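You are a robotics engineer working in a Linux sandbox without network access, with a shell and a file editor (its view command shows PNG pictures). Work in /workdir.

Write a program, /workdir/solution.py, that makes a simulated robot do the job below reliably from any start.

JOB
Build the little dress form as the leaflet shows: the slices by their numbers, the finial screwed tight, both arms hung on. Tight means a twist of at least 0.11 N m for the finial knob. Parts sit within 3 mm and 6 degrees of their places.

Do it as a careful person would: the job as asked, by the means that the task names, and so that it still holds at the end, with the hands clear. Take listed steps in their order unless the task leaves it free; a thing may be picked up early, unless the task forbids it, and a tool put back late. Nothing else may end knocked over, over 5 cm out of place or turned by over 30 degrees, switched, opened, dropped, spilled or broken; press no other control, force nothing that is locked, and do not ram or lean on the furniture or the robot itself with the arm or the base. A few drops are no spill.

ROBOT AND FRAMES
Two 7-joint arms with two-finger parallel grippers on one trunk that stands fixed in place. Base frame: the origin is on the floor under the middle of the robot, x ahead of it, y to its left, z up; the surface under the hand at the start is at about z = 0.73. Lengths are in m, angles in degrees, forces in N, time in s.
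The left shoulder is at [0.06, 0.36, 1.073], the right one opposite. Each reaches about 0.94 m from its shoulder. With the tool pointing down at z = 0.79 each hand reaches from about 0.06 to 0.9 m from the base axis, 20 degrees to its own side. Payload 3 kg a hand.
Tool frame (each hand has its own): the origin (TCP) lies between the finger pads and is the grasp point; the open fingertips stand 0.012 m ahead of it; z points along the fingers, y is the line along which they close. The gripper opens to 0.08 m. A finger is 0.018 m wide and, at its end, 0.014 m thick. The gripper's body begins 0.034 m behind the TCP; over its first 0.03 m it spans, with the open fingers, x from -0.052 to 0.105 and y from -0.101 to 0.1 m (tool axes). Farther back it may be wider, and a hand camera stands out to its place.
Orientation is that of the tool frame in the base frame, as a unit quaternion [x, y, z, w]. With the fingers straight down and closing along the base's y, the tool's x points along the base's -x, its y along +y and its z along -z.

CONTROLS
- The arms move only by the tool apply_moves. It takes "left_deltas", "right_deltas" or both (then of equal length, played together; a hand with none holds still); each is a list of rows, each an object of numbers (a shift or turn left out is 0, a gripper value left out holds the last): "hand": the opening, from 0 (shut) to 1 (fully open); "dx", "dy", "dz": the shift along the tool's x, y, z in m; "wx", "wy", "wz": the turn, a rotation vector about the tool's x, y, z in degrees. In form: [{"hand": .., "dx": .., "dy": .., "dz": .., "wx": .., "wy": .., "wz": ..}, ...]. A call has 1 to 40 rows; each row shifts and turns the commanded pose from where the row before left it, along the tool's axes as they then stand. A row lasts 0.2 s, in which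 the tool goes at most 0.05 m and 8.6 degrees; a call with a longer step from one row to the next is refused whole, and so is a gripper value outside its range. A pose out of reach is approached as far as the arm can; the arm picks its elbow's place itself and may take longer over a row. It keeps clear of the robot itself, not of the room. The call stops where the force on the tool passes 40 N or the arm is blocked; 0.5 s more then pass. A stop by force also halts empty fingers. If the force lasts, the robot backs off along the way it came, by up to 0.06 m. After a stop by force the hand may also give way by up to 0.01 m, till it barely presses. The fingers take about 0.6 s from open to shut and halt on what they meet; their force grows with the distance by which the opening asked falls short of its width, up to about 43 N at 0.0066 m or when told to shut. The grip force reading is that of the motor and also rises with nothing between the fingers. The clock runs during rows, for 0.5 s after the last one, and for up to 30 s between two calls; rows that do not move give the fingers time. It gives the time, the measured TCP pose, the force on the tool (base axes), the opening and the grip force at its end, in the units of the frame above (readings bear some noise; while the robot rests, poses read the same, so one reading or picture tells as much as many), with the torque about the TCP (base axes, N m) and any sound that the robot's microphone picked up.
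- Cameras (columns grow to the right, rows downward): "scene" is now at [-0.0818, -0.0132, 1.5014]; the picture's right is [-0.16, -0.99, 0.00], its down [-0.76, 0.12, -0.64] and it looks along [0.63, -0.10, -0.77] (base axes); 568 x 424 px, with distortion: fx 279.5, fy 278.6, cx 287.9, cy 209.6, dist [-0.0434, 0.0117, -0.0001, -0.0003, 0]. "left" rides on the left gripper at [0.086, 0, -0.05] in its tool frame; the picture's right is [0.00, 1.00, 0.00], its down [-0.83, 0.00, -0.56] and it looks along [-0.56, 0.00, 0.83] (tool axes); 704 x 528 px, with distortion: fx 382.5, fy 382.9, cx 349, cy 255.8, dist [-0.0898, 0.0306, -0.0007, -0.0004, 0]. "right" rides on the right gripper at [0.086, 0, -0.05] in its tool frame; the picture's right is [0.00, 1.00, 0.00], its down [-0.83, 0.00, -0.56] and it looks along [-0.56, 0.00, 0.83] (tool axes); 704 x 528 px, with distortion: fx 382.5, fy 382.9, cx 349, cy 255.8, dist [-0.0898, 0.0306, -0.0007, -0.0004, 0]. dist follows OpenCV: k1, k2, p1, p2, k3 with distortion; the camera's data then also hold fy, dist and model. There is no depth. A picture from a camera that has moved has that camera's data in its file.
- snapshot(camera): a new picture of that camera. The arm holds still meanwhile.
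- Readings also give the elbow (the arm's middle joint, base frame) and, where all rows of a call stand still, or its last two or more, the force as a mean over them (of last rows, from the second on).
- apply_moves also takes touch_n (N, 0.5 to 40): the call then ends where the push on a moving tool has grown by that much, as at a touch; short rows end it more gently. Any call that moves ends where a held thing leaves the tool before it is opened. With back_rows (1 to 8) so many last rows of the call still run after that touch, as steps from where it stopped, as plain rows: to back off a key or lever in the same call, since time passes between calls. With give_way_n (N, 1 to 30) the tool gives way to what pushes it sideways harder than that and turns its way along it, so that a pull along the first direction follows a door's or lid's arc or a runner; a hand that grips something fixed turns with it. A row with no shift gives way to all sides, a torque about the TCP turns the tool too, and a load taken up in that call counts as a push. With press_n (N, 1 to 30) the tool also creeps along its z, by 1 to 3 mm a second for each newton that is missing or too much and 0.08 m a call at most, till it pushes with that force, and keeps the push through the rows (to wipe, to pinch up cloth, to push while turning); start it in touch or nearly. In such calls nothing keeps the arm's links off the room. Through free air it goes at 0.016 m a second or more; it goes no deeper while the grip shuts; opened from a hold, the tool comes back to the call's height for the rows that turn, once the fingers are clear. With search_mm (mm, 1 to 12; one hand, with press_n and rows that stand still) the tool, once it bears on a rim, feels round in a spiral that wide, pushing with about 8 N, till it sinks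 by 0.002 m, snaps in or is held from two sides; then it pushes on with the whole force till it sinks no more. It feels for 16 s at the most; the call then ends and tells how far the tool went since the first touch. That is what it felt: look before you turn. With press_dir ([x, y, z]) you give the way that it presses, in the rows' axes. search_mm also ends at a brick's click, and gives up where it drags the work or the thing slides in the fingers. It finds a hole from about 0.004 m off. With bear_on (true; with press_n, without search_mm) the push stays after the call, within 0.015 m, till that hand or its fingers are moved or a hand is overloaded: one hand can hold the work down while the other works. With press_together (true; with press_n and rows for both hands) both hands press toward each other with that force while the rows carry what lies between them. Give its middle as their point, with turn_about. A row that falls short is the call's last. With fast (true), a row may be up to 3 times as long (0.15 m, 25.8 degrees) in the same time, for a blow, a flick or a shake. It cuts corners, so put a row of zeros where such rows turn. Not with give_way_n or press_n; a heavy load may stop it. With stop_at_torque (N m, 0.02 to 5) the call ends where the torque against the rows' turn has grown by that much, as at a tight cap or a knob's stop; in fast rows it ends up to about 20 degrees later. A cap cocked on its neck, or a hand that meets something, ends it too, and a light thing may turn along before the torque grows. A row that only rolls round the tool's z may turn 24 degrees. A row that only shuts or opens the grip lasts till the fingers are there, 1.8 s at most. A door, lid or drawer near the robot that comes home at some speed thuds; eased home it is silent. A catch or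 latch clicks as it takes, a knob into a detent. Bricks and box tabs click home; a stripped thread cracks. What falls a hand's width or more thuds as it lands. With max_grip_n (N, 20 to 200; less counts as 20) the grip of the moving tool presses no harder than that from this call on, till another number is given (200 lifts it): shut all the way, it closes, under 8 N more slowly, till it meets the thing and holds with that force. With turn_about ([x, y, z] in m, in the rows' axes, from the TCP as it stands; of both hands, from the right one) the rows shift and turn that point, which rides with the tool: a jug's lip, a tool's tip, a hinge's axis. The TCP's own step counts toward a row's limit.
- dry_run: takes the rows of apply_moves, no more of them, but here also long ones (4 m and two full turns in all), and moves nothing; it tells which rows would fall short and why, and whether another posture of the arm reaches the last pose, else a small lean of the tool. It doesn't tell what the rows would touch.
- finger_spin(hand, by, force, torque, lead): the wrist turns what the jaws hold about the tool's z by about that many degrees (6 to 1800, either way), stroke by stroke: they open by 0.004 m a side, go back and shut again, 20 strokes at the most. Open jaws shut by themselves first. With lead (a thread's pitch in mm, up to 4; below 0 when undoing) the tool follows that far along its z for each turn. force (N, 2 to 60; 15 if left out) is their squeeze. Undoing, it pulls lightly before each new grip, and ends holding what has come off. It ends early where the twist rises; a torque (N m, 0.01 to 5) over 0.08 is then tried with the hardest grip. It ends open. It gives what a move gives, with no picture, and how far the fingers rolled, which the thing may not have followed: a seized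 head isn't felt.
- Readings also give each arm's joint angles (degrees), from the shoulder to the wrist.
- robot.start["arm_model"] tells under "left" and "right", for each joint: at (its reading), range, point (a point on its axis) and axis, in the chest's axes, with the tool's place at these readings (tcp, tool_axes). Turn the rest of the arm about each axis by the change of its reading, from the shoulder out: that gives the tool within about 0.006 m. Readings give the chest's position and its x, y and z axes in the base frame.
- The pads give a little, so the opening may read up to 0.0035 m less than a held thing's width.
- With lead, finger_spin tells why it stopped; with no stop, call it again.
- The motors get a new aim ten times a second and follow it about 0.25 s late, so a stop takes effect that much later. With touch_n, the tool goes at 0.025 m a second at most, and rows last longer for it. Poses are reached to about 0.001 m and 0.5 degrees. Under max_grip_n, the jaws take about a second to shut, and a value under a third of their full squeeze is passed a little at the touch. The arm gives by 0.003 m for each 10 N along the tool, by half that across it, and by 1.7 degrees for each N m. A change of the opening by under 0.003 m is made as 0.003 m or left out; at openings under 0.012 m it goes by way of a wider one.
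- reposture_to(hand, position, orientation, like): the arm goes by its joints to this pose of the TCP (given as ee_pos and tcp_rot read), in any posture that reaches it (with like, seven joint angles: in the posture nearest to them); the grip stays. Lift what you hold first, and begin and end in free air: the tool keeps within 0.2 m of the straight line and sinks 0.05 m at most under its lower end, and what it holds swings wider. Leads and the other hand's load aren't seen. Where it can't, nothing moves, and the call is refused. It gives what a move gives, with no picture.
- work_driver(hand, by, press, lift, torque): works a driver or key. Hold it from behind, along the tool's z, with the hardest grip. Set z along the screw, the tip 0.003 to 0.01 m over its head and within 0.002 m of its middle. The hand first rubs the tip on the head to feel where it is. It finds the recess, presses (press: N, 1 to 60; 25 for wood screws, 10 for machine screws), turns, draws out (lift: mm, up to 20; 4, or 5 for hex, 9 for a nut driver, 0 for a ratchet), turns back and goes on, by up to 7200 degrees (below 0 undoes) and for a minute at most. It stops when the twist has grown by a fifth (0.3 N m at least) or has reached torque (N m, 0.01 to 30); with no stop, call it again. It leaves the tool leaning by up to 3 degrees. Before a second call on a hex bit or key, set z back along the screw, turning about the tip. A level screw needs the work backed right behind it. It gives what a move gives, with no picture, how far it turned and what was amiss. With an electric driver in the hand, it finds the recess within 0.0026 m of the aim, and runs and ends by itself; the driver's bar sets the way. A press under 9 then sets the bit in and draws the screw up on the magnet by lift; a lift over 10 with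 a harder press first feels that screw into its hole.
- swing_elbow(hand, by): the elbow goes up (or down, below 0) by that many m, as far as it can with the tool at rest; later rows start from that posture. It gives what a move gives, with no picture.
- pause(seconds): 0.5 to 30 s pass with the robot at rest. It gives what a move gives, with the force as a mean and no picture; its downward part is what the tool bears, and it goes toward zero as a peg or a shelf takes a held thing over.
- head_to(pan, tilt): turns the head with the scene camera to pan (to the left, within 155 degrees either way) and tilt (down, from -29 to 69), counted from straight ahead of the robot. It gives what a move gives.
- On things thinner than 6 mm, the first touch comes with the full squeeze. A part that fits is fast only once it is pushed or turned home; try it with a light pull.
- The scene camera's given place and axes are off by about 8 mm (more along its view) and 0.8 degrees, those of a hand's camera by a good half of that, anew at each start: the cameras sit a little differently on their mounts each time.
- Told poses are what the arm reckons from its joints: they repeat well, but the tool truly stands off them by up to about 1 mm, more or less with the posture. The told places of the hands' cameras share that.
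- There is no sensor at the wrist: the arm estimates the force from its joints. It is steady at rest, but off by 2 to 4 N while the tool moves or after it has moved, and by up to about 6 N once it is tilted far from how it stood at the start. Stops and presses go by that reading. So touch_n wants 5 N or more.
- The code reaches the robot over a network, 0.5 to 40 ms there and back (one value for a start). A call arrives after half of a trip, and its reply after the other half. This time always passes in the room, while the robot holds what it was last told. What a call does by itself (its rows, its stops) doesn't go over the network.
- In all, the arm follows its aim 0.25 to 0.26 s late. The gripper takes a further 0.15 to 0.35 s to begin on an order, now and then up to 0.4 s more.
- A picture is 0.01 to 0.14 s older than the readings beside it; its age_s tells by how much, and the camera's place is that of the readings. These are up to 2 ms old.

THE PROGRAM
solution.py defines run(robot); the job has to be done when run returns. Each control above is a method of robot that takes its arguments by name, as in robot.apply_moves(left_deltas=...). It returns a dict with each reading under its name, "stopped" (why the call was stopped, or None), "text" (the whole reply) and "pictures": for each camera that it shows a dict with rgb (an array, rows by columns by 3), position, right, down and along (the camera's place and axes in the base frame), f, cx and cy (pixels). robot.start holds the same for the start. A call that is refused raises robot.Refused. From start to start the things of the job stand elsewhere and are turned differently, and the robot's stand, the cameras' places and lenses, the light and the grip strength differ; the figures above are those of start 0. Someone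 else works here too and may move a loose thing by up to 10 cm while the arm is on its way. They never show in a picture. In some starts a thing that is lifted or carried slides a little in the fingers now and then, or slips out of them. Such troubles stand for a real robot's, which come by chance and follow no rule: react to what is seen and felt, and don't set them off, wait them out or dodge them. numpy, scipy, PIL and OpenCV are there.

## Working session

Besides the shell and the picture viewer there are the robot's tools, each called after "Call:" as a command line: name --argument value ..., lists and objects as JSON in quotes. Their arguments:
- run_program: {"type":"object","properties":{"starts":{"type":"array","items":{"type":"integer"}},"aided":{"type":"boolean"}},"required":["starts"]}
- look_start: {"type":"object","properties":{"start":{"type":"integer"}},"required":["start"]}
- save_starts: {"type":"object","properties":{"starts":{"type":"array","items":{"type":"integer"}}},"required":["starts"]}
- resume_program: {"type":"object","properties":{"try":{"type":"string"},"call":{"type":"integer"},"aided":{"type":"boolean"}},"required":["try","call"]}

Start 0 reads:
time: 0.0
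left_ee_pos: [0.6795, 0.1326, 1.0518]
left_tcp_rot: [-0.001, 1.0, 0.0, -0.002]
left_ft_force: [0.0, 0.0, 0.0]
left_wrist_torque: [0.0, 0.0, 0.0]
left_finger_gap: 0.0799
left_grip_force: 0.0
left_joint angles: [18.0, 20.6, 2.6, 93.5, -0.9, 66.1, 20.8]
left_elbow: [0.238, 0.2988, 1.34]
right_ee_pos: [0.4244, -0.3487, 1.0618]
right_tcp_rot: [0.0, 1.0, 0.0, 0.0]
right_ft_force: [0.0, 0.0, 0.0]
right_wrist_torque: [0.0, 0.0, 0.0]
right_finger_gap: 0.0799
right_grip_force: 0.0
right_joint angles: [0.9, -32.3, 0.8, 151.5, 0.5, 60.8, 1.3]
right_elbow: [-0.0389, -0.3601, 1.384]
chest position: [0.0001, -0.0001, 1.073]
chest axes: [[1.0, 0.0004, 0.0], [-0.0004, 1.0, 0.0], [0.0, 0.0, 1.0]]
head pan, tilt: [-9.1, 50.5]
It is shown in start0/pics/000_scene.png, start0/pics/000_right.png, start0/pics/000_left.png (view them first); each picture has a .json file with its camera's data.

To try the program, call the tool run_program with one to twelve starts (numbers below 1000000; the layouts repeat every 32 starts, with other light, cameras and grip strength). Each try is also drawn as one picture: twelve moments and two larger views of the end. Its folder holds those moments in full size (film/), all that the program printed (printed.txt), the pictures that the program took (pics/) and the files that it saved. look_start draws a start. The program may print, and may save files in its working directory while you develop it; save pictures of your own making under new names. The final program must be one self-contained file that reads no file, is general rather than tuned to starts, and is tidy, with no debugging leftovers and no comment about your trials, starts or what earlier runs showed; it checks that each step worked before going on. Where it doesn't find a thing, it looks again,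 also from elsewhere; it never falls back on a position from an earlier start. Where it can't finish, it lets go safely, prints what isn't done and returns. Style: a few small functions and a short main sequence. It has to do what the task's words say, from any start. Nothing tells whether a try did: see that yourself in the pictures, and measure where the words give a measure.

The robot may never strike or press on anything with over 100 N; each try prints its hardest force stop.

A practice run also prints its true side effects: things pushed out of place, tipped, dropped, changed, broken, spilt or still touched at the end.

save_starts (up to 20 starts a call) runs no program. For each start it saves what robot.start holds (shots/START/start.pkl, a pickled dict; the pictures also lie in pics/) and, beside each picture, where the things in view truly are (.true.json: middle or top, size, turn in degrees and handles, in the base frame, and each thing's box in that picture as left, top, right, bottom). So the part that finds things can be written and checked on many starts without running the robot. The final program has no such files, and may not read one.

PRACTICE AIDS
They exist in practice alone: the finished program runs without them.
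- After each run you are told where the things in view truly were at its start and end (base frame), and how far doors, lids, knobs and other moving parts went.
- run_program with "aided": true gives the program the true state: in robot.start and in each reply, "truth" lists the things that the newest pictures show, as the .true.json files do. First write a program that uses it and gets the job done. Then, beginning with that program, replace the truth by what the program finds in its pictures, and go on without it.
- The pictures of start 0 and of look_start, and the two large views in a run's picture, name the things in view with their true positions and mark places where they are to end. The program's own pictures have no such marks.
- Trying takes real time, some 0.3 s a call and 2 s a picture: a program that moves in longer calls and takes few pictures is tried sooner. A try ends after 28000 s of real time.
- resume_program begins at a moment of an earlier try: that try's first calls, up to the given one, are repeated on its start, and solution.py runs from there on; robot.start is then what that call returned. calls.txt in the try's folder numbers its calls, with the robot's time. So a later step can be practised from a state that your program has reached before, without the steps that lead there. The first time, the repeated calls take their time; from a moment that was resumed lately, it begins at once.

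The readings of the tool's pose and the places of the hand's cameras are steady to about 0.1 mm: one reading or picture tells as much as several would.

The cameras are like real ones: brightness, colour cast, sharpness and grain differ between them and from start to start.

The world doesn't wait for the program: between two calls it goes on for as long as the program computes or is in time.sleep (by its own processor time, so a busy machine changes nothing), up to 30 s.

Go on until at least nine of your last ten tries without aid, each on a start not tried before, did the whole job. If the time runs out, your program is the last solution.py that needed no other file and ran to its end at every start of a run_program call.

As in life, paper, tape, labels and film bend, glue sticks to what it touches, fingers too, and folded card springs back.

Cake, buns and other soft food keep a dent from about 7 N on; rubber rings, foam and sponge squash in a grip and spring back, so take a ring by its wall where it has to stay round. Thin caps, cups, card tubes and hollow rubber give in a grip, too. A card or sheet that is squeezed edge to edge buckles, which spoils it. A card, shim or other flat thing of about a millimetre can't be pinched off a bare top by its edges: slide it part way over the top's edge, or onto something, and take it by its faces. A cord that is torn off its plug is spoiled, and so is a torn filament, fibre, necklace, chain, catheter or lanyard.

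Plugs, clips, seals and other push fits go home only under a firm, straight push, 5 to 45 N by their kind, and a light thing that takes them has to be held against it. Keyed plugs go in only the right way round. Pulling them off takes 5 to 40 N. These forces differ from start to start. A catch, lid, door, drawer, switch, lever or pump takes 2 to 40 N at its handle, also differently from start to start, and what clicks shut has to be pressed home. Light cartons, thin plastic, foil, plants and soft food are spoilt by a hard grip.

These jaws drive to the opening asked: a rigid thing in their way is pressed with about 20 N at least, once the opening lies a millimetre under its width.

```bash
cd /workdir; ls -laR . | head -50; cat start0/pics/*.json; nproc; free -g; python3 -c "import numpy, scipy, cv2, PIL; print(numpy.__version__, scipy.__version__, cv2.__version__, PIL.__version__)"
```

```text
.:
total 16
drwxr-xr-x  4 agent agent 4096 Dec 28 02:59 .
drwxr-xr-x 22 root  root  4096 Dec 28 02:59 ..
drwxr-xr-x  2 agent agent 4096 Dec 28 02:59 pics
drwxr-xr-x  3 agent agent 4096 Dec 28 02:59 start0

./pics:
total 8
drwxr-xr-x 2 agent agent 4096 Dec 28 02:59 .
drwxr-xr-x 4 agent agent 4096 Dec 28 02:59 ..

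./start0:
total 12
drwxr-xr-x 3 agent agent 4096 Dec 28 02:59 .
drwxr-xr-x 4 agent agent 4096 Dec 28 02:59 ..
drwxr-xr-x 2 agent agent 4096 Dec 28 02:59 pics

./start0/pics:
total 1396
drwxr-xr-x 2 agent agent   4096 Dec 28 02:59 .
drwxr-xr-x 3 agent agent   4096 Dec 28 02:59 ..
-rw-r--r-- 1 agent agent    275 Jan  1  1970 000_left.json
-rw-r--r-- 1 agent agent 479682 Jan  1  1970 000_left.png
-rw-r--r-- 1 agent agent    275 Jan  1  1970 000_right.json
-rw-r--r-- 1 agent agent 583732 Jan  1  1970 000_right.png
-rw-r--r-- 1 agent agent    280 Jan  1  1970 000_scene.json
-rw-r--r-- 1 agent agent 336833 Jan  1  1970 000_scene.png
{"position": [0.5931, 0.1324, 1.1015], "right": [-0.0026, 1.0, -0.0009], "down": [0.8287, 0.0026, 0.5598], "along": [0.5598, 0.0008, -0.8287], "f": 382.5, "cx": 349.0, "cy": 255.8, "fy": 382.9, "dist": [-0.0898, 0.0306, -0.0007, -0.0004, 0], "model": "radial", "age_s": 0.02}{"position": [0.3386, -0.3472, 1.1106], "right": [-0.0006, 1.0, -0.0001], "down": [0.827, 0.0006, 0.5622], "along": [0.5622, 0.0003, -0.827], "f": 382.5, "cx": 349.0, "cy": 255.8, "fy": 382.9, "dist": [-0.0898, 0.0306, -0.0007, -0.0004, 0], "model": "radial", "age_s": 0.034}{"position": [-0.0818, -0.0132, 1.5014], "right": [-0.1582, -0.9874, 0.0], "down": [-0.7614, 0.122, -0.6367], "along": [0.6287, -0.1007, -0.7711], "f": 279.5, "cx": 287.9, "cy": 209.6, "fy": 278.6, "dist": [-0.0434, 0.0117, -0.0001, -0.0003, 0], "model": "radial", "age_s": 0.048}2
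               total        used        free      shared  buff/cache   available
Mem:               3           0           3           0           0           3
Swap:              0           0           0
2.3.5 1.16.1 4.12.0 12.3.0
```

View /workdir/start0/pics/000_scene.png

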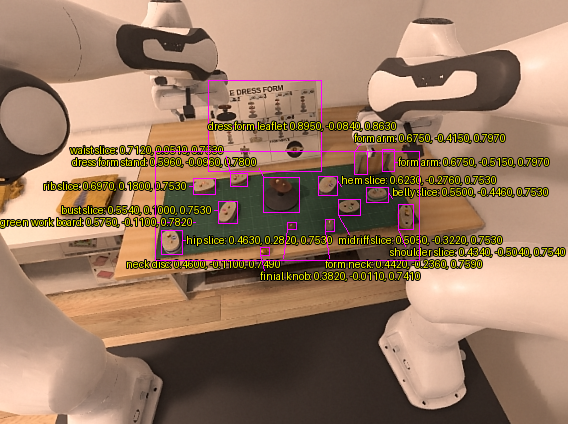

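View /workdir/start0/pics/000_right.png

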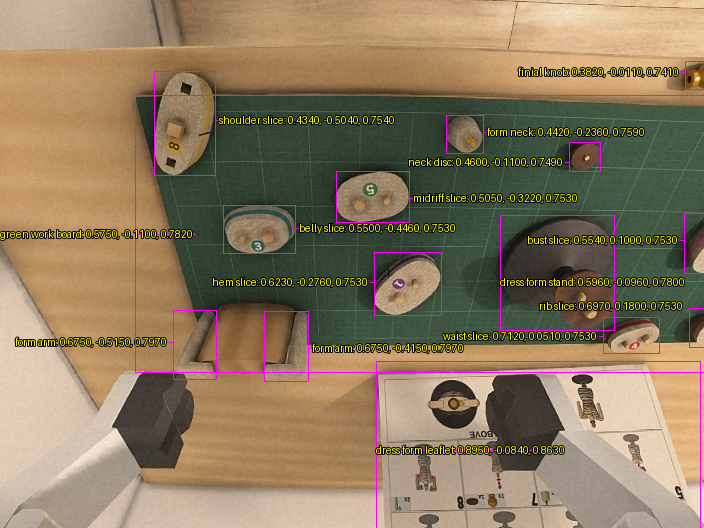

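View /workdir/start0/pics/000_left.png

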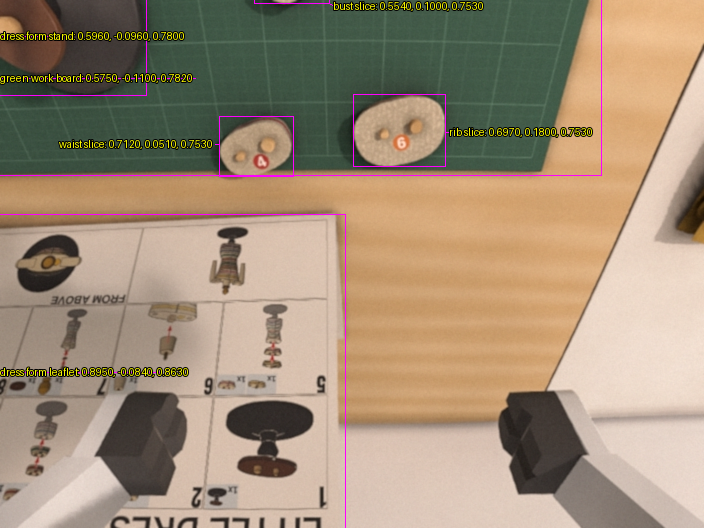

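Call:
save_starts --starts '[0,1,2,3,4,5,6,7,8,9,10,11,12,13,14,15,16,17,18,19]'

```text
shots/0: start.pkl, pics/000_scene.true.json, pics/000_right.true.json, pics/000_left.true.json
shots/1: start.pkl, pics/000_scene.true.json, pics/000_right.true.json, pics/000_left.true.json
shots/2: start.pkl, pics/000_scene.true.json, pics/000_right.true.json, pics/000_left.true.json
shots/3: start.pkl, pics/000_scene.true.json, pics/000_right.true.json, pics/000_left.true.json
shots/4: start.pkl, pics/000_scene.true.json, pics/000_right.true.json, pics/000_left.true.json
shots/5: start.pkl, pics/000_scene.true.json, pics/000_right.true.json, pics/000_left.true.json
shots/6: start.pkl, pics/000_scene.true.json, pics/000_right.true.json, pics/000_left.true.json
shots/7: start.pkl, pics/000_scene.true.json, pics/000_right.true.json, pics/000_left.true.json
shots/8: start.pkl, pics/000_scene.true.json, pics/000_right.true.json, pics/000_left.true.json
shots/9: start.pkl, pics/000_scene.true.json, pics/000_right.true.json, pics/000_left.true.json
shots/10: start.pkl, pics/000_scene.true.json, pics/000_right.true.json, pics/000_left.true.json
shots/11: start.pkl, pics/000_scene.true.json, pics/000_right.true.json, pics/000_left.true.json
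shots/12: start.pkl, pics/000_scene.true.json, pics/000_right.true.json, pics/000_left.true.json
shots/13: start.pkl, pics/000_scene.true.json, pics/000_right.true.json, pics/000_left.true.json
shots/14: start.pkl, pics/000_scene.true.json, pics/000_right.true.json, pics/000_left.true.json
shots/15: start.pkl, pics/000_scene.true.json, pics/000_right.true.json, pics/000_left.true.json
shots/16: start.pkl, pics/000_scene.true.json, pics/000_right.true.json, pics/000_left.true.json
shots/17: start.pkl, pics/000_scene.true.json, pics/000_right.true.json, pics/000_left.true.json
shots/18: start.pkl, pics/000_scene.true.json, pics/000_right.true.json, pics/000_left.true.json
shots/19: start.pkl, pics/000_scene.true.json, pics/000_right.true.json, pics/000_left.true.json
```

Call:
look_start --start 1

```text
time: 0.0
left_ee_pos: [0.4065, 0.0568, 1.0964]
left_tcp_rot: [0.0, 1.0, 0.0, 0.0]
left_ft_force: [0.0, 0.0, 0.0]
left_wrist_torque: [0.0, 0.0, 0.0]
left_finger_gap: 0.08
left_grip_force: 0.1
left_joint angles: [32.0, -16.3, 8.5, 132.3, 2.7, 63.8, 39.1]
left_elbow: [0.0449, 0.3551, 1.3992]
right_ee_pos: [0.5464, -0.3614, 1.0749]
right_tcp_rot: [0.0, 1.0, 0.0, 0.0]
right_ft_force: [0.0, 0.0, 0.0]
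right_wrist_torque: [0.0, 0.0, 0.0]
right_finger_gap: 0.08
right_grip_force: 0.0
right_joint angles: [-0.3, -10.6, 0.1, 130.0, 0.0, 60.5, -0.2]
right_elbow: [0.083, -0.36, 1.3988]
chest position: [-0.0, 0.0, 1.073]
chest axes: [[1.0, 0.0004, 0.0], [-0.0004, 1.0, 0.0], [0.0, 0.0, 1.0]]
head pan, tilt: [-7.5, 57.6]
pictures: runs/002_start1/pics/000_scene.png, runs/002_start1/pics/000_right.png, runs/002_start1/pics/000_left.png
```

```bash
cd /workdir; ls shots/0 shots/0/pics; python3 -c "
import json,pickle
for t in json.load(open('shots/0/pics/000_scene.true.json')) if isinstance(json.load(open('shots/0/pics/000_scene.true.json')),list) else [json.load(open('shots/0/pics/000_scene.true.json'))]: print(t)
s=pickle.load(open('shots/0/start.pkl','rb'))
for k,v in s.items():
    if k!='pictures': print(k,':',v)
print({k:(v if k!='rgb' else v.shape) for k,v in s['pictures']['left'].items()})
"
```

```text
shots/0:
pics
start.pkl

shots/0/pics:
000_left.json
000_left.png
000_left.true.json
000_right.json
000_right.png
000_right.true.json
000_scene.json
000_scene.png
000_scene.true.json
{'time_s': 0.0, 'things': [{'name': 'dress form stand', 'centre': [0.596, -0.096, 0.78], 'size': [0.13, 0.13, 0.083], 'yaw': 40.0, 'tilt': 0, 'foot_top_z': [0.739, 0.822], 'box': [263, 177, 299, 212]}, {'name': 'hem slice', 'centre': [0.623, -0.276, 0.753], 'size': [0.088, 0.057, 0.028], 'yaw': -39.0, 'tilt': 0, 'foot_top_z': [0.739, 0.767], 'box': [318, 176, 337, 195]}, {'name': 'hip slice', 'centre': [0.463, 0.282, 0.753], 'size': [0.088, 0.057, 0.028], 'yaw': 21.0, 'tilt': 0, 'foot_top_z': [0.739, 0.767], 'box': [161, 230, 182, 254]}, {'name': 'belly slice', 'centre': [0.55, -0.446, 0.753], 'size': [0.08, 0.052, 0.028], 'yaw': 95.0, 'tilt': 0, 'foot_top_z': [0.739, 0.767], 'box': [366, 187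, 388, 202]}, {'name': 'waist slice', 'centre': [0.712, 0.051, 0.753], 'size': [0.066, 0.044, 0.028], 'yaw': 111.0, 'tilt': 0, 'foot_top_z': [0.739, 0.767], 'box': [230, 173, 247, 186]}, {'name': 'midriff slice', 'centre': [0.505, -0.322, 0.753], 'size': [0.074, 0.052, 0.028], 'yaw': -78.0, 'tilt': 0, 'foot_top_z': [0.739, 0.767], 'box': [338, 199, 360, 215]}, {'name': 'rib slice', 'centre': [0.697, 0.18, 0.753], 'size': [0.08, 0.058, 0.028], 'yaw': 104.0, 'tilt': 0, 'foot_top_z': [0.739, 0.767], 'box': [193, 178, 215, 194]}, {'name': 'bust slice', 'centre': [0.554, 0.1, 0.753], 'size': [0.092, 0.058, 0.028], 'yaw': 158.0, 'tilt': 0, 'foot_top_z': [0.739, 0.767], 'box': [218, 201, 237, 223]}, {'name': 'shoulder slice', 'centre': [0.434, -0.504, 0.754], 'size': [0.1, 0.049, 0.03], 'yaw': 157.0, 'tilt': 0, 'foot_top_z': [0.739, 0.769], 'box': [398, 204, 413, 229]}, {'name': 'form neck', 'centre': [0.442, -0.236, 0.759], 'size': [0.031, 0.031, 0.04], 'yaw': 100.0, 'tilt': 0, 'foot_top_z': [0.739, 0.779], 'box': [325, 219, 334, 231]}, {'name': 'neck disc', 'centre': [0.46, -0.11, 0.749], 'size': [0.029, 0.029, 0.005], 'yaw': -90.0, 'tilt': 0, 'foot_top_z': [0.747, 0.752], 'box': [287, 222, 296, 229]}, {'name': 'form arm', 'centre': [0.675, -0.515, 0.797], 'size': [0.044, 0.021, 0.096], 'yaw': -90.0, 'tilt': 2, 'foot_top_z': [0.748, 0.846], 'box': [382, 149, 394, 171]}, {'name': 'form arm', 'centre': [0.675, -0.415, 0.797], 'size': [0.044, 0.021, 0.096], 'yaw': 90.0, 'tilt': 2, 'foot_top_z': [0.748, 0.846], 'box': [354, 151, 367, 174]}, {'name': 'finial knob', 'centre': [0.382, -0.011, 0.741], 'size': [0.022, 0.022, 0.029], 'yaw': -176.0, 'tilt': 78, 'foot_top_z': [0.723, 0.759], 'box': [260, 247, 269, 255]}, {'name': 'dress form leaflet', 'centre': [0.895, -0.084, 0.863], 'size':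 [0.42, 0.193, 0.265], 'yaw': -88.0, 'tilt': 0, 'foot_top_z': [0.73, 0.995], 'box': [208, 80, 321, 171]}, {'name': 'green work board', 'centre': [0.575, -0.11, 0.782], 'size': [0.88, 0.33, 0.104], 'yaw': -90.0, 'tilt': 0, 'foot_top_z': [0.73, 0.834], 'box': [155, 151, 419, 260]}]}
stopped : None
text : time: 0.0
left_ee_pos: [0.6795, 0.1326, 1.0518]
left_tcp_rot: [-0.001, 1.0, 0.0, -0.002]
left_ft_force: [0.0, 0.0, 0.0]
left_wrist_torque: [0.0, 0.0, 0.0]
left_finger_gap: 0.0799
left_grip_force: 0.0
left_joint angles: [18.0, 20.6, 2.6, 93.5, -0.9, 66.1, 20.8]
left_elbow: [0.238, 0.2988, 1.34]
right_ee_pos: [0.4244, -0.3487, 1.0618]
right_tcp_rot: [0.0, 1.0, 0.0, 0.0]
right_ft_force: [0.0, 0.0, 0.0]
right_wrist_torque: [0.0, 0.0, 0.0]
right_finger_gap: 0.0799
right_grip_force: 0.0
right_joint angles: [0.9, -32.3, 0.8, 151.5, 0.5, 60.8, 1.3]
right_elbow: [-0.0389, -0.3601, 1.384]
chest position: [0.0001, -0.0001, 1.073]
chest axes: [[1.0, 0.0004, 0.0], [-0.0004, 1.0, 0.0], [0.0, 0.0, 1.0]]
head pan, tilt: [-9.1, 50.5]
time : 0.0
left_ee_pos : [0.6795, 0.1326, 1.0518]
left_tcp_rot : [-0.001, 1.0, 0.0, -0.002]
left_ft_force : [0.0, 0.0, 0.0]
left_wrist_torque : [0.0, 0.0, 0.0]
left_finger_gap : 0.0799
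left_grip_force : 0.0
left_joint angles : [18.0, 20.6, 2.6, 93.5, -0.9, 66.1, 20.8]
left_elbow : [0.238, 0.2988, 1.34]
right_ee_pos : [0.4244, -0.3487, 1.0618]
right_tcp_rot : [0.0, 1.0, 0.0, 0.0]
right_ft_force : [0.0, 0.0, 0.0]
right_wrist_torque : [0.0, 0.0, 0.0]
right_finger_gap : 0.0799
right_grip_force : 0.0
right_joint angles : [0.9, -32.3, 0.8, 151.5, 0.5, 60.8, 1.3]
right_elbow : [-0.0389, -0.3601, 1.384]
chest position : [0.0001, -0.0001, 1.073]
chest axes : [[1.0, 0.0004, 0.0], [-0.0004, 1.0, 0.0], [0.0, 0.0, 1.0]]
head pan, tilt : [-9.1, 50.5]
arm_model : {'left': {'at': [17.96, 20.57, 2.56, 93.47, -0.91, 66.12, 20.85], 'range': [[-164.0, 164.0], [-99.0, 99.0], [-164.0, 164.0], [6.0, 174.0], [-164.0, 164.0], [-33.0, 179.0], [-209.0, 119.0]], 'point': [[0.06, 0.36, 0.0], [0.06, 0.36, 0.0], [0.1656, 0.3258, 0.2958], [0.2379, 0.2985, 0.2669], [0.5978, 0.1636, 0.1859], [0.5978, 0.1636, 0.1859], [0.6798, 0.1325, 0.0787]], 'axis': [[0.0, 0.0, -1.0], [0.3083, 0.9513, 0.0], [-0.3343, 0.1083, -0.9362], [0.3477, 0.9375, -0.0157], [-0.8541, 0.3236, 0.4071], [0.3539, 0.9353, -0.0011], [0.0028, 0.0002, 1.0]], 'slides': [False, False, False, False, False, False, False], 'tcp': [0.6795, 0.1325, -0.0213], 'tool_axes': [[-1.0, -0.0021, 0.0028], [-0.0021, 1.0, -0.0002], [-0.0028, -0.0002, -1.0]]}, 'right': {'at': [0.93, -32.32, 0.79, 151.54, 0.5, 60.77, 1.34], 'range': [[-164.0, 164.0], [-99.0, 99.0], [-164.0, 164.0], [6.0, 174.0], [-164.0, 164.0], [-33.0, 179.0], [-209.0, 119.0]], 'point': [[0.06, -0.36, 0.0], [0.06, -0.36, 0.0], [-0.1089, -0.3627, 0.267], [-0.0392, -0.3605, 0.3111], [0.336, -0.3509, 0.1957], [0.336, -0.3509, 0.1957], [0.424, -0.3488, 0.0887]], 'axis': [[0.0, 0.0, 1.0], [-0.0162, 0.9999, 0.0], [-0.5346, -0.0087, 0.8451], [-0.0278, 0.9996, -0.0073], [0.8725, 0.0207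, -0.4882], [-0.0236, 0.9997, 0.0003], [0.0002, 0.0003, -1.0]], 'slides': [False, False, False, False, False, False, False], 'tcp': [0.4241, -0.3487, -0.0113], 'tool_axes': [[-1.0, -0.0002, -0.0002], [-0.0002, 1.0, 0.0003], [0.0002, 0.0003, -1.0]]}}
{'position': array([0.5931, 0.1324, 1.1015]), 'right': array([-2.6e-03,  1.0e+00, -9.0e-04]), 'down': array([0.8287, 0.0026, 0.5598]), 'along': array([ 5.598e-01,  8.000e-04, -8.287e-01]), 'f': 382.5, 'cx': 349.0, 'cy': 255.8, 'fy': 382.9, 'dist': array([-0.0898,  0.0306, -0.0007, -0.0004,  0.    ]), 'model': 'radial', 'age_s': 0.02, 'rgb': (528, 704, 3)}
```

View /workdir/runs/002_start1/pics/000_scene.png

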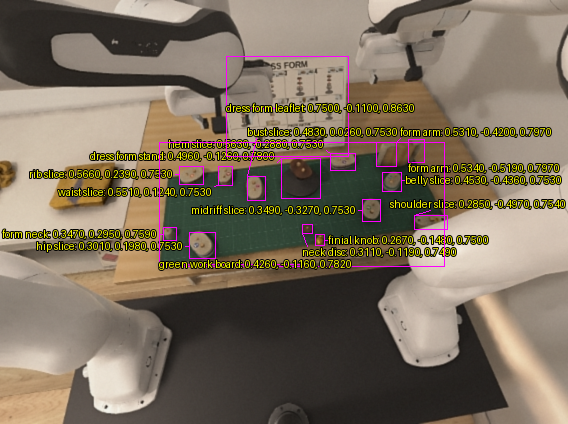

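View /workdir/runs/002_start1/pics/000_left.png

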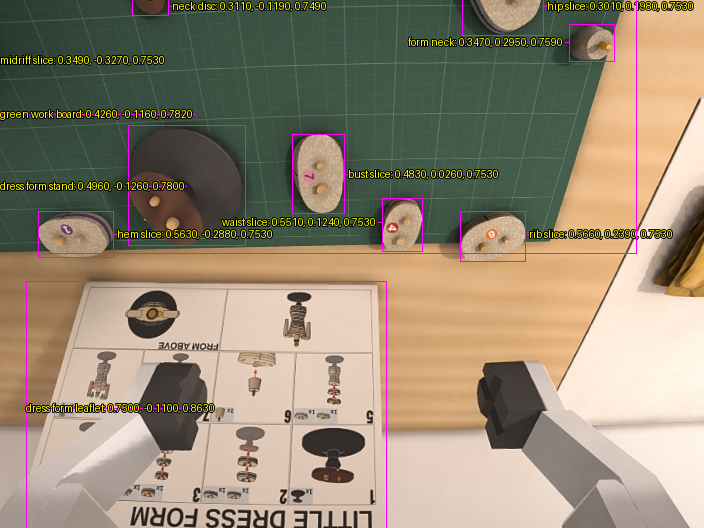

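Call:
save_starts --starts '[20,21,22,23,24,25,26,27,28,29,30,31]'

```text
shots/20: start.pkl, pics/000_scene.true.json, pics/000_right.true.json, pics/000_left.true.json
shots/21: start.pkl, pics/000_scene.true.json, pics/000_right.true.json, pics/000_left.true.json
shots/22: start.pkl, pics/000_scene.true.json, pics/000_right.true.json, pics/000_left.true.json
shots/23: start.pkl, pics/000_scene.true.json, pics/000_right.true.json, pics/000_left.true.json
shots/24: start.pkl, pics/000_scene.true.json, pics/000_right.true.json, pics/000_left.true.json
shots/25: start.pkl, pics/000_scene.true.json, pics/000_right.true.json, pics/000_left.true.json
shots/26: start.pkl, pics/000_scene.true.json, pics/000_right.true.json, pics/000_left.true.json
shots/27: start.pkl, pics/000_scene.true.json, pics/000_right.true.json, pics/000_left.true.json
shots/28: start.pkl, pics/000_scene.true.json, pics/000_right.true.json, pics/000_left.true.json
shots/29: start.pkl, pics/000_scene.true.json, pics/000_right.true.json, pics/000_left.true.json
shots/30: start.pkl, pics/000_scene.true.json, pics/000_right.true.json, pics/000_left.true.json
shots/31: start.pkl, pics/000_scene.true.json, pics/000_right.true.json, pics/000_left.true.json
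```

```bash
cd /workdir; mkdir -p dev; cat > dev/truth.py <<'E'
import json,glob,pickle
def things(s):
    out={}
    for c in ('scene','left','right'):
        for t in json.load(open(f'/workdir/shots/{s}/pics/000_{c}.true.json'))['things']:
            out[(t['name'],tuple(t['centre']))]=t
    return list(out.values())
E
cd dev; python3 -c "
from truth import *
import numpy as np
for s in range(20):
    T=things(s)
    st=pickle.load(open(f'../shots/{s}/start.pkl','rb'))
    print(s,len(T),st['left_ee_pos'],st['right_ee_pos'])
    if s<4:
      for t in sorted(T,key=lambda t:t['name']): print('   ',t['name'],t['centre'],t['size'],t['yaw'],t['tilt'],t['foot_top_z'],[k for k in t if k not in('name','centre','size','yaw','tilt','foot_top_z','box')])
"
```

```text
0 16 [0.6795, 0.1326, 1.0518] [0.4244, -0.3487, 1.0618]
    belly slice [0.55, -0.446, 0.753] [0.08, 0.052, 0.028] 95.0 0 [0.739, 0.767] []
    bust slice [0.554, 0.1, 0.753] [0.092, 0.058, 0.028] 158.0 0 [0.739, 0.767] []
    dress form leaflet [0.895, -0.084, 0.863] [0.42, 0.193, 0.265] -88.0 0 [0.73, 0.995] []
    dress form stand [0.596, -0.096, 0.78] [0.13, 0.13, 0.083] 40.0 0 [0.739, 0.822] []
    finial knob [0.382, -0.011, 0.741] [0.022, 0.022, 0.029] -176.0 78 [0.723, 0.759] []
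    form arm [0.675, -0.515, 0.797] [0.044, 0.021, 0.096] -90.0 2 [0.748, 0.846] []
    form arm [0.675, -0.415, 0.797] [0.044, 0.021, 0.096] 90.0 2 [0.748, 0.846] []
    form neck [0.442, -0.236, 0.759] [0.031, 0.031, 0.04] 100.0 0 [0.739, 0.779] []
    green work board [0.575, -0.11, 0.782] [0.88, 0.33, 0.104] -90.0 0 [0.73, 0.834] []
    hem slice [0.623, -0.276, 0.753] [0.088, 0.057, 0.028] -39.0 0 [0.739, 0.767] []
    hip slice [0.463, 0.282, 0.753] [0.088, 0.057, 0.028] 21.0 0 [0.739, 0.767] []
    midriff slice [0.505, -0.322, 0.753] [0.074, 0.052, 0.028] -78.0 0 [0.739, 0.767] []
    neck disc [0.46, -0.11, 0.749] [0.029, 0.029, 0.005] -90.0 0 [0.747, 0.752] []
    rib slice [0.697, 0.18, 0.753] [0.08, 0.058, 0.028] 104.0 0 [0.739, 0.767] []
    shoulder slice [0.434, -0.504, 0.754] [0.1, 0.049, 0.03] 157.0 0 [0.739, 0.769] []
    waist slice [0.712, 0.051, 0.753] [0.066, 0.044, 0.028] 111.0 0 [0.739, 0.767] []
1 16 [0.4065, 0.0568, 1.0964] [0.5464, -0.3614, 1.0749]
    belly slice [0.453, -0.436, 0.753] [0.08, 0.052, 0.028] 136.0 0 [0.739, 0.767] []
    bust slice [0.483, 0.026, 0.753] [0.092, 0.058, 0.028] 0.0 0 [0.739, 0.767] []
    dress form leaflet [0.75, -0.11, 0.863] [0.42, 0.193, 0.265] -91.0 0 [0.73, 0.995] []
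    dress form stand [0.496, -0.126, 0.78] [0.13, 0.13, 0.083] 25.0 0 [0.739, 0.822] []
    finial knob [0.267, -0.148, 0.75] [0.022, 0.022, 0.029] -32.0 90 [0.739, 0.761] []
    form arm [0.534, -0.519, 0.797] [0.044, 0.021, 0.096] -89.0 2 [0.748, 0.846] []
    form arm [0.531, -0.42, 0.797] [0.044, 0.021, 0.096] 91.0 2 [0.748, 0.846] []
    form neck [0.347, 0.295, 0.759] [0.031, 0.031, 0.04] -70.0 0 [0.739, 0.779] []
    green work board [0.426, -0.116, 0.782] [0.88, 0.33, 0.104] -89.0 0 [0.73, 0.834] []
    hem slice [0.563, -0.288, 0.753] [0.088, 0.057, 0.028] -84.0 0 [0.739, 0.767] []
    hip slice [0.301, 0.198, 0.753] [0.088, 0.057, 0.028] -145.0 0 [0.739, 0.767] []
    midriff slice [0.349, -0.327, 0.753] [0.074, 0.052, 0.028] 154.0 0 [0.739, 0.767] []
    neck disc [0.311, -0.119, 0.749] [0.029, 0.029, 0.005] -89.0 0 [0.747, 0.752] []
    rib slice [0.566, 0.239, 0.753] [0.08, 0.058, 0.028] -66.0 0 [0.739, 0.767] []
    shoulder slice [0.285, -0.497, 0.754] [0.1, 0.049, 0.03] 85.0 0 [0.739, 0.769] []
    waist slice [0.551, 0.124, 0.753] [0.066, 0.044, 0.028] -10.0 0 [0.739, 0.767] []
2 15 [0.4686, 0.2579, 0.9928] [0.5428, -0.1462, 1.0322]
    belly slice [0.641, -0.241, 0.753] [0.08, 0.052, 0.028] -177.0 0 [0.739, 0.767] []
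    bust slice [0.63, 0.254, 0.753] [0.092, 0.058, 0.028] -161.0 0 [0.739, 0.767] []
    dress form stand [0.714, 0.043, 0.78] [0.13, 0.13, 0.083] -63.0 0 [0.739, 0.822] []
    finial knob [0.464, 0.046, 0.75] [0.022, 0.022, 0.029] -108.0 90 [0.739, 0.761] []
    form arm [0.725, -0.315, 0.797] [0.044, 0.021, 0.096] -90.0 2 [0.748, 0.846] []
    form arm [0.725, -0.215, 0.797] [0.044, 0.021, 0.096] 90.0 2 [0.748, 0.846] []
    form neck [0.632, 0.374, 0.759] [0.031, 0.031, 0.04] 173.0 0 [0.739, 0.779] []
    green work board [0.625, 0.09, 0.782] [0.88, 0.33, 0.104] -90.0 0 [0.73, 0.834] []
    hem slice [0.737, -0.112, 0.753] [0.088, 0.057, 0.028] 154.0 0 [0.739, 0.767] []
    hip slice [0.462, 0.389, 0.753] [0.088, 0.057, 0.028] 113.0 0 [0.739, 0.767] []
    midriff slice [0.561, -0.122, 0.753] [0.074, 0.052, 0.028] -71.0 0 [0.739, 0.767] []
    neck disc [0.51, 0.09, 0.749] [0.029, 0.029, 0.005] -90.0 0 [0.747, 0.752] []
    rib slice [0.731, 0.436, 0.753] [0.08, 0.058, 0.028] 115.0 0 [0.739, 0.767] []
    shoulder slice [0.53, -0.253, 0.754] [0.1, 0.049, 0.03] -104.0 0 [0.739, 0.769] []
    waist slice [0.748, 0.244, 0.753] [0.066, 0.044, 0.028] -68.0 0 [0.739, 0.767] []
3 16 [0.5501, 0.191, 1.0852] [0.5524, -0.2179, 1.0154]
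    belly slice [0.561, -0.303, 0.753] [0.08, 0.052, 0.028] 34.0 0 [0.739, 0.767] []
    bust slice [0.572, 0.251, 0.753] [0.092, 0.058, 0.028] -151.0 0 [0.739, 0.767] []
    dress form leaflet [0.877, -0.07, 0.863] [0.42, 0.193, 0.265] -91.0 0 [0.73, 0.995] []
    dress form stand [0.621, 0.068, 0.78] [0.13, 0.13, 0.083] 9.0 0 [0.739, 0.822] []
    finial knob [0.579, -0.085, 0.75] [0.022, 0.022, 0.029] 134.0 90 [0.739, 0.761] []
    form arm [0.675, -0.365, 0.797] [0.044, 0.021, 0.096] -90.0 2 [0.748, 0.846] []
    form arm [0.675, -0.265, 0.797] [0.044, 0.021, 0.096] 90.0 2 [0.748, 0.846] []
    form neck [0.422, 0.091, 0.759] [0.031, 0.031, 0.04] 112.0 0 [0.739, 0.779] []
    green work board [0.575, 0.04, 0.782] [0.88, 0.33, 0.104] -90.0 0 [0.73, 0.834] []
    hem slice [0.619, -0.158, 0.753] [0.088, 0.057, 0.028] 26.0 0 [0.739, 0.767] []
    hip slice [0.486, 0.434, 0.753] [0.088, 0.057, 0.028] -121.0 0 [0.739, 0.767] []
    midriff slice [0.454, -0.197, 0.753] [0.074, 0.052, 0.028] 79.0 0 [0.739, 0.767] []
    neck disc [0.46, 0.04, 0.749] [0.029, 0.029, 0.005] -90.0 0 [0.747, 0.752] []
    rib slice [0.677, 0.42, 0.753] [0.08, 0.058, 0.028] -103.0 0 [0.739, 0.767] []
    shoulder slice [0.414, -0.33, 0.754] [0.1, 0.049, 0.03] 68.0 0 [0.739, 0.769] []
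    waist slice [0.675, 0.289, 0.753] [0.066, 0.044, 0.028] 176.0 0 [0.739, 0.767] []
4 15 [0.559, 0.1023, 1.0276] [0.5838, -0.2712, 1.0454]
5 15 [0.5442, 0.2323, 1.0497] [0.5605, -0.1443, 1.0149]
6 15 [0.4057, 0.3268, 1.063] [0.4076, -0.0491, 1.0599]
7 16 [0.6391, 0.1301, 1.094] [0.4859, -0.2614, 1.0755]
8 15 [0.5449, 0.2457, 1.0909] [0.5332, -0.2707, 1.045]
9 15 [0.5344, 0.2224, 1.0231] [0.6378, -0.2553, 0.9937]
10 15 [0.4361, 0.2714, 1.028] [0.5644, -0.1695, 1.0864]
11 16 [0.6145, 0.1783, 1.0904] [0.5788, -0.3666, 0.9948]
12 15 [0.5228, 0.2462, 1.0251] [0.6405, -0.2585, 1.0436]
13 16 [0.6259, 0.2448, 1.0332] [0.518, -0.1978, 1.0008]
14 16 [0.6717, 0.0474, 1.0499] [0.3975, -0.3696, 1.0315]
15 16 [0.548, 0.0922, 1.0101] [0.5343, -0.3936, 1.0713]
16 16 [0.4817, 0.0598, 1.0058] [0.4313, -0.3003, 1.0585]
17 16 [0.6127, 0.1987, 1.0722] [0.6227, -0.2289, 1.0312]
18 16 [0.6501, 0.157, 1.0408] [0.5625, -0.2878, 1.0905]
19 16 [0.6223, 0.2886, 1.0362] [0.5834, -0.325, 1.0945]
```

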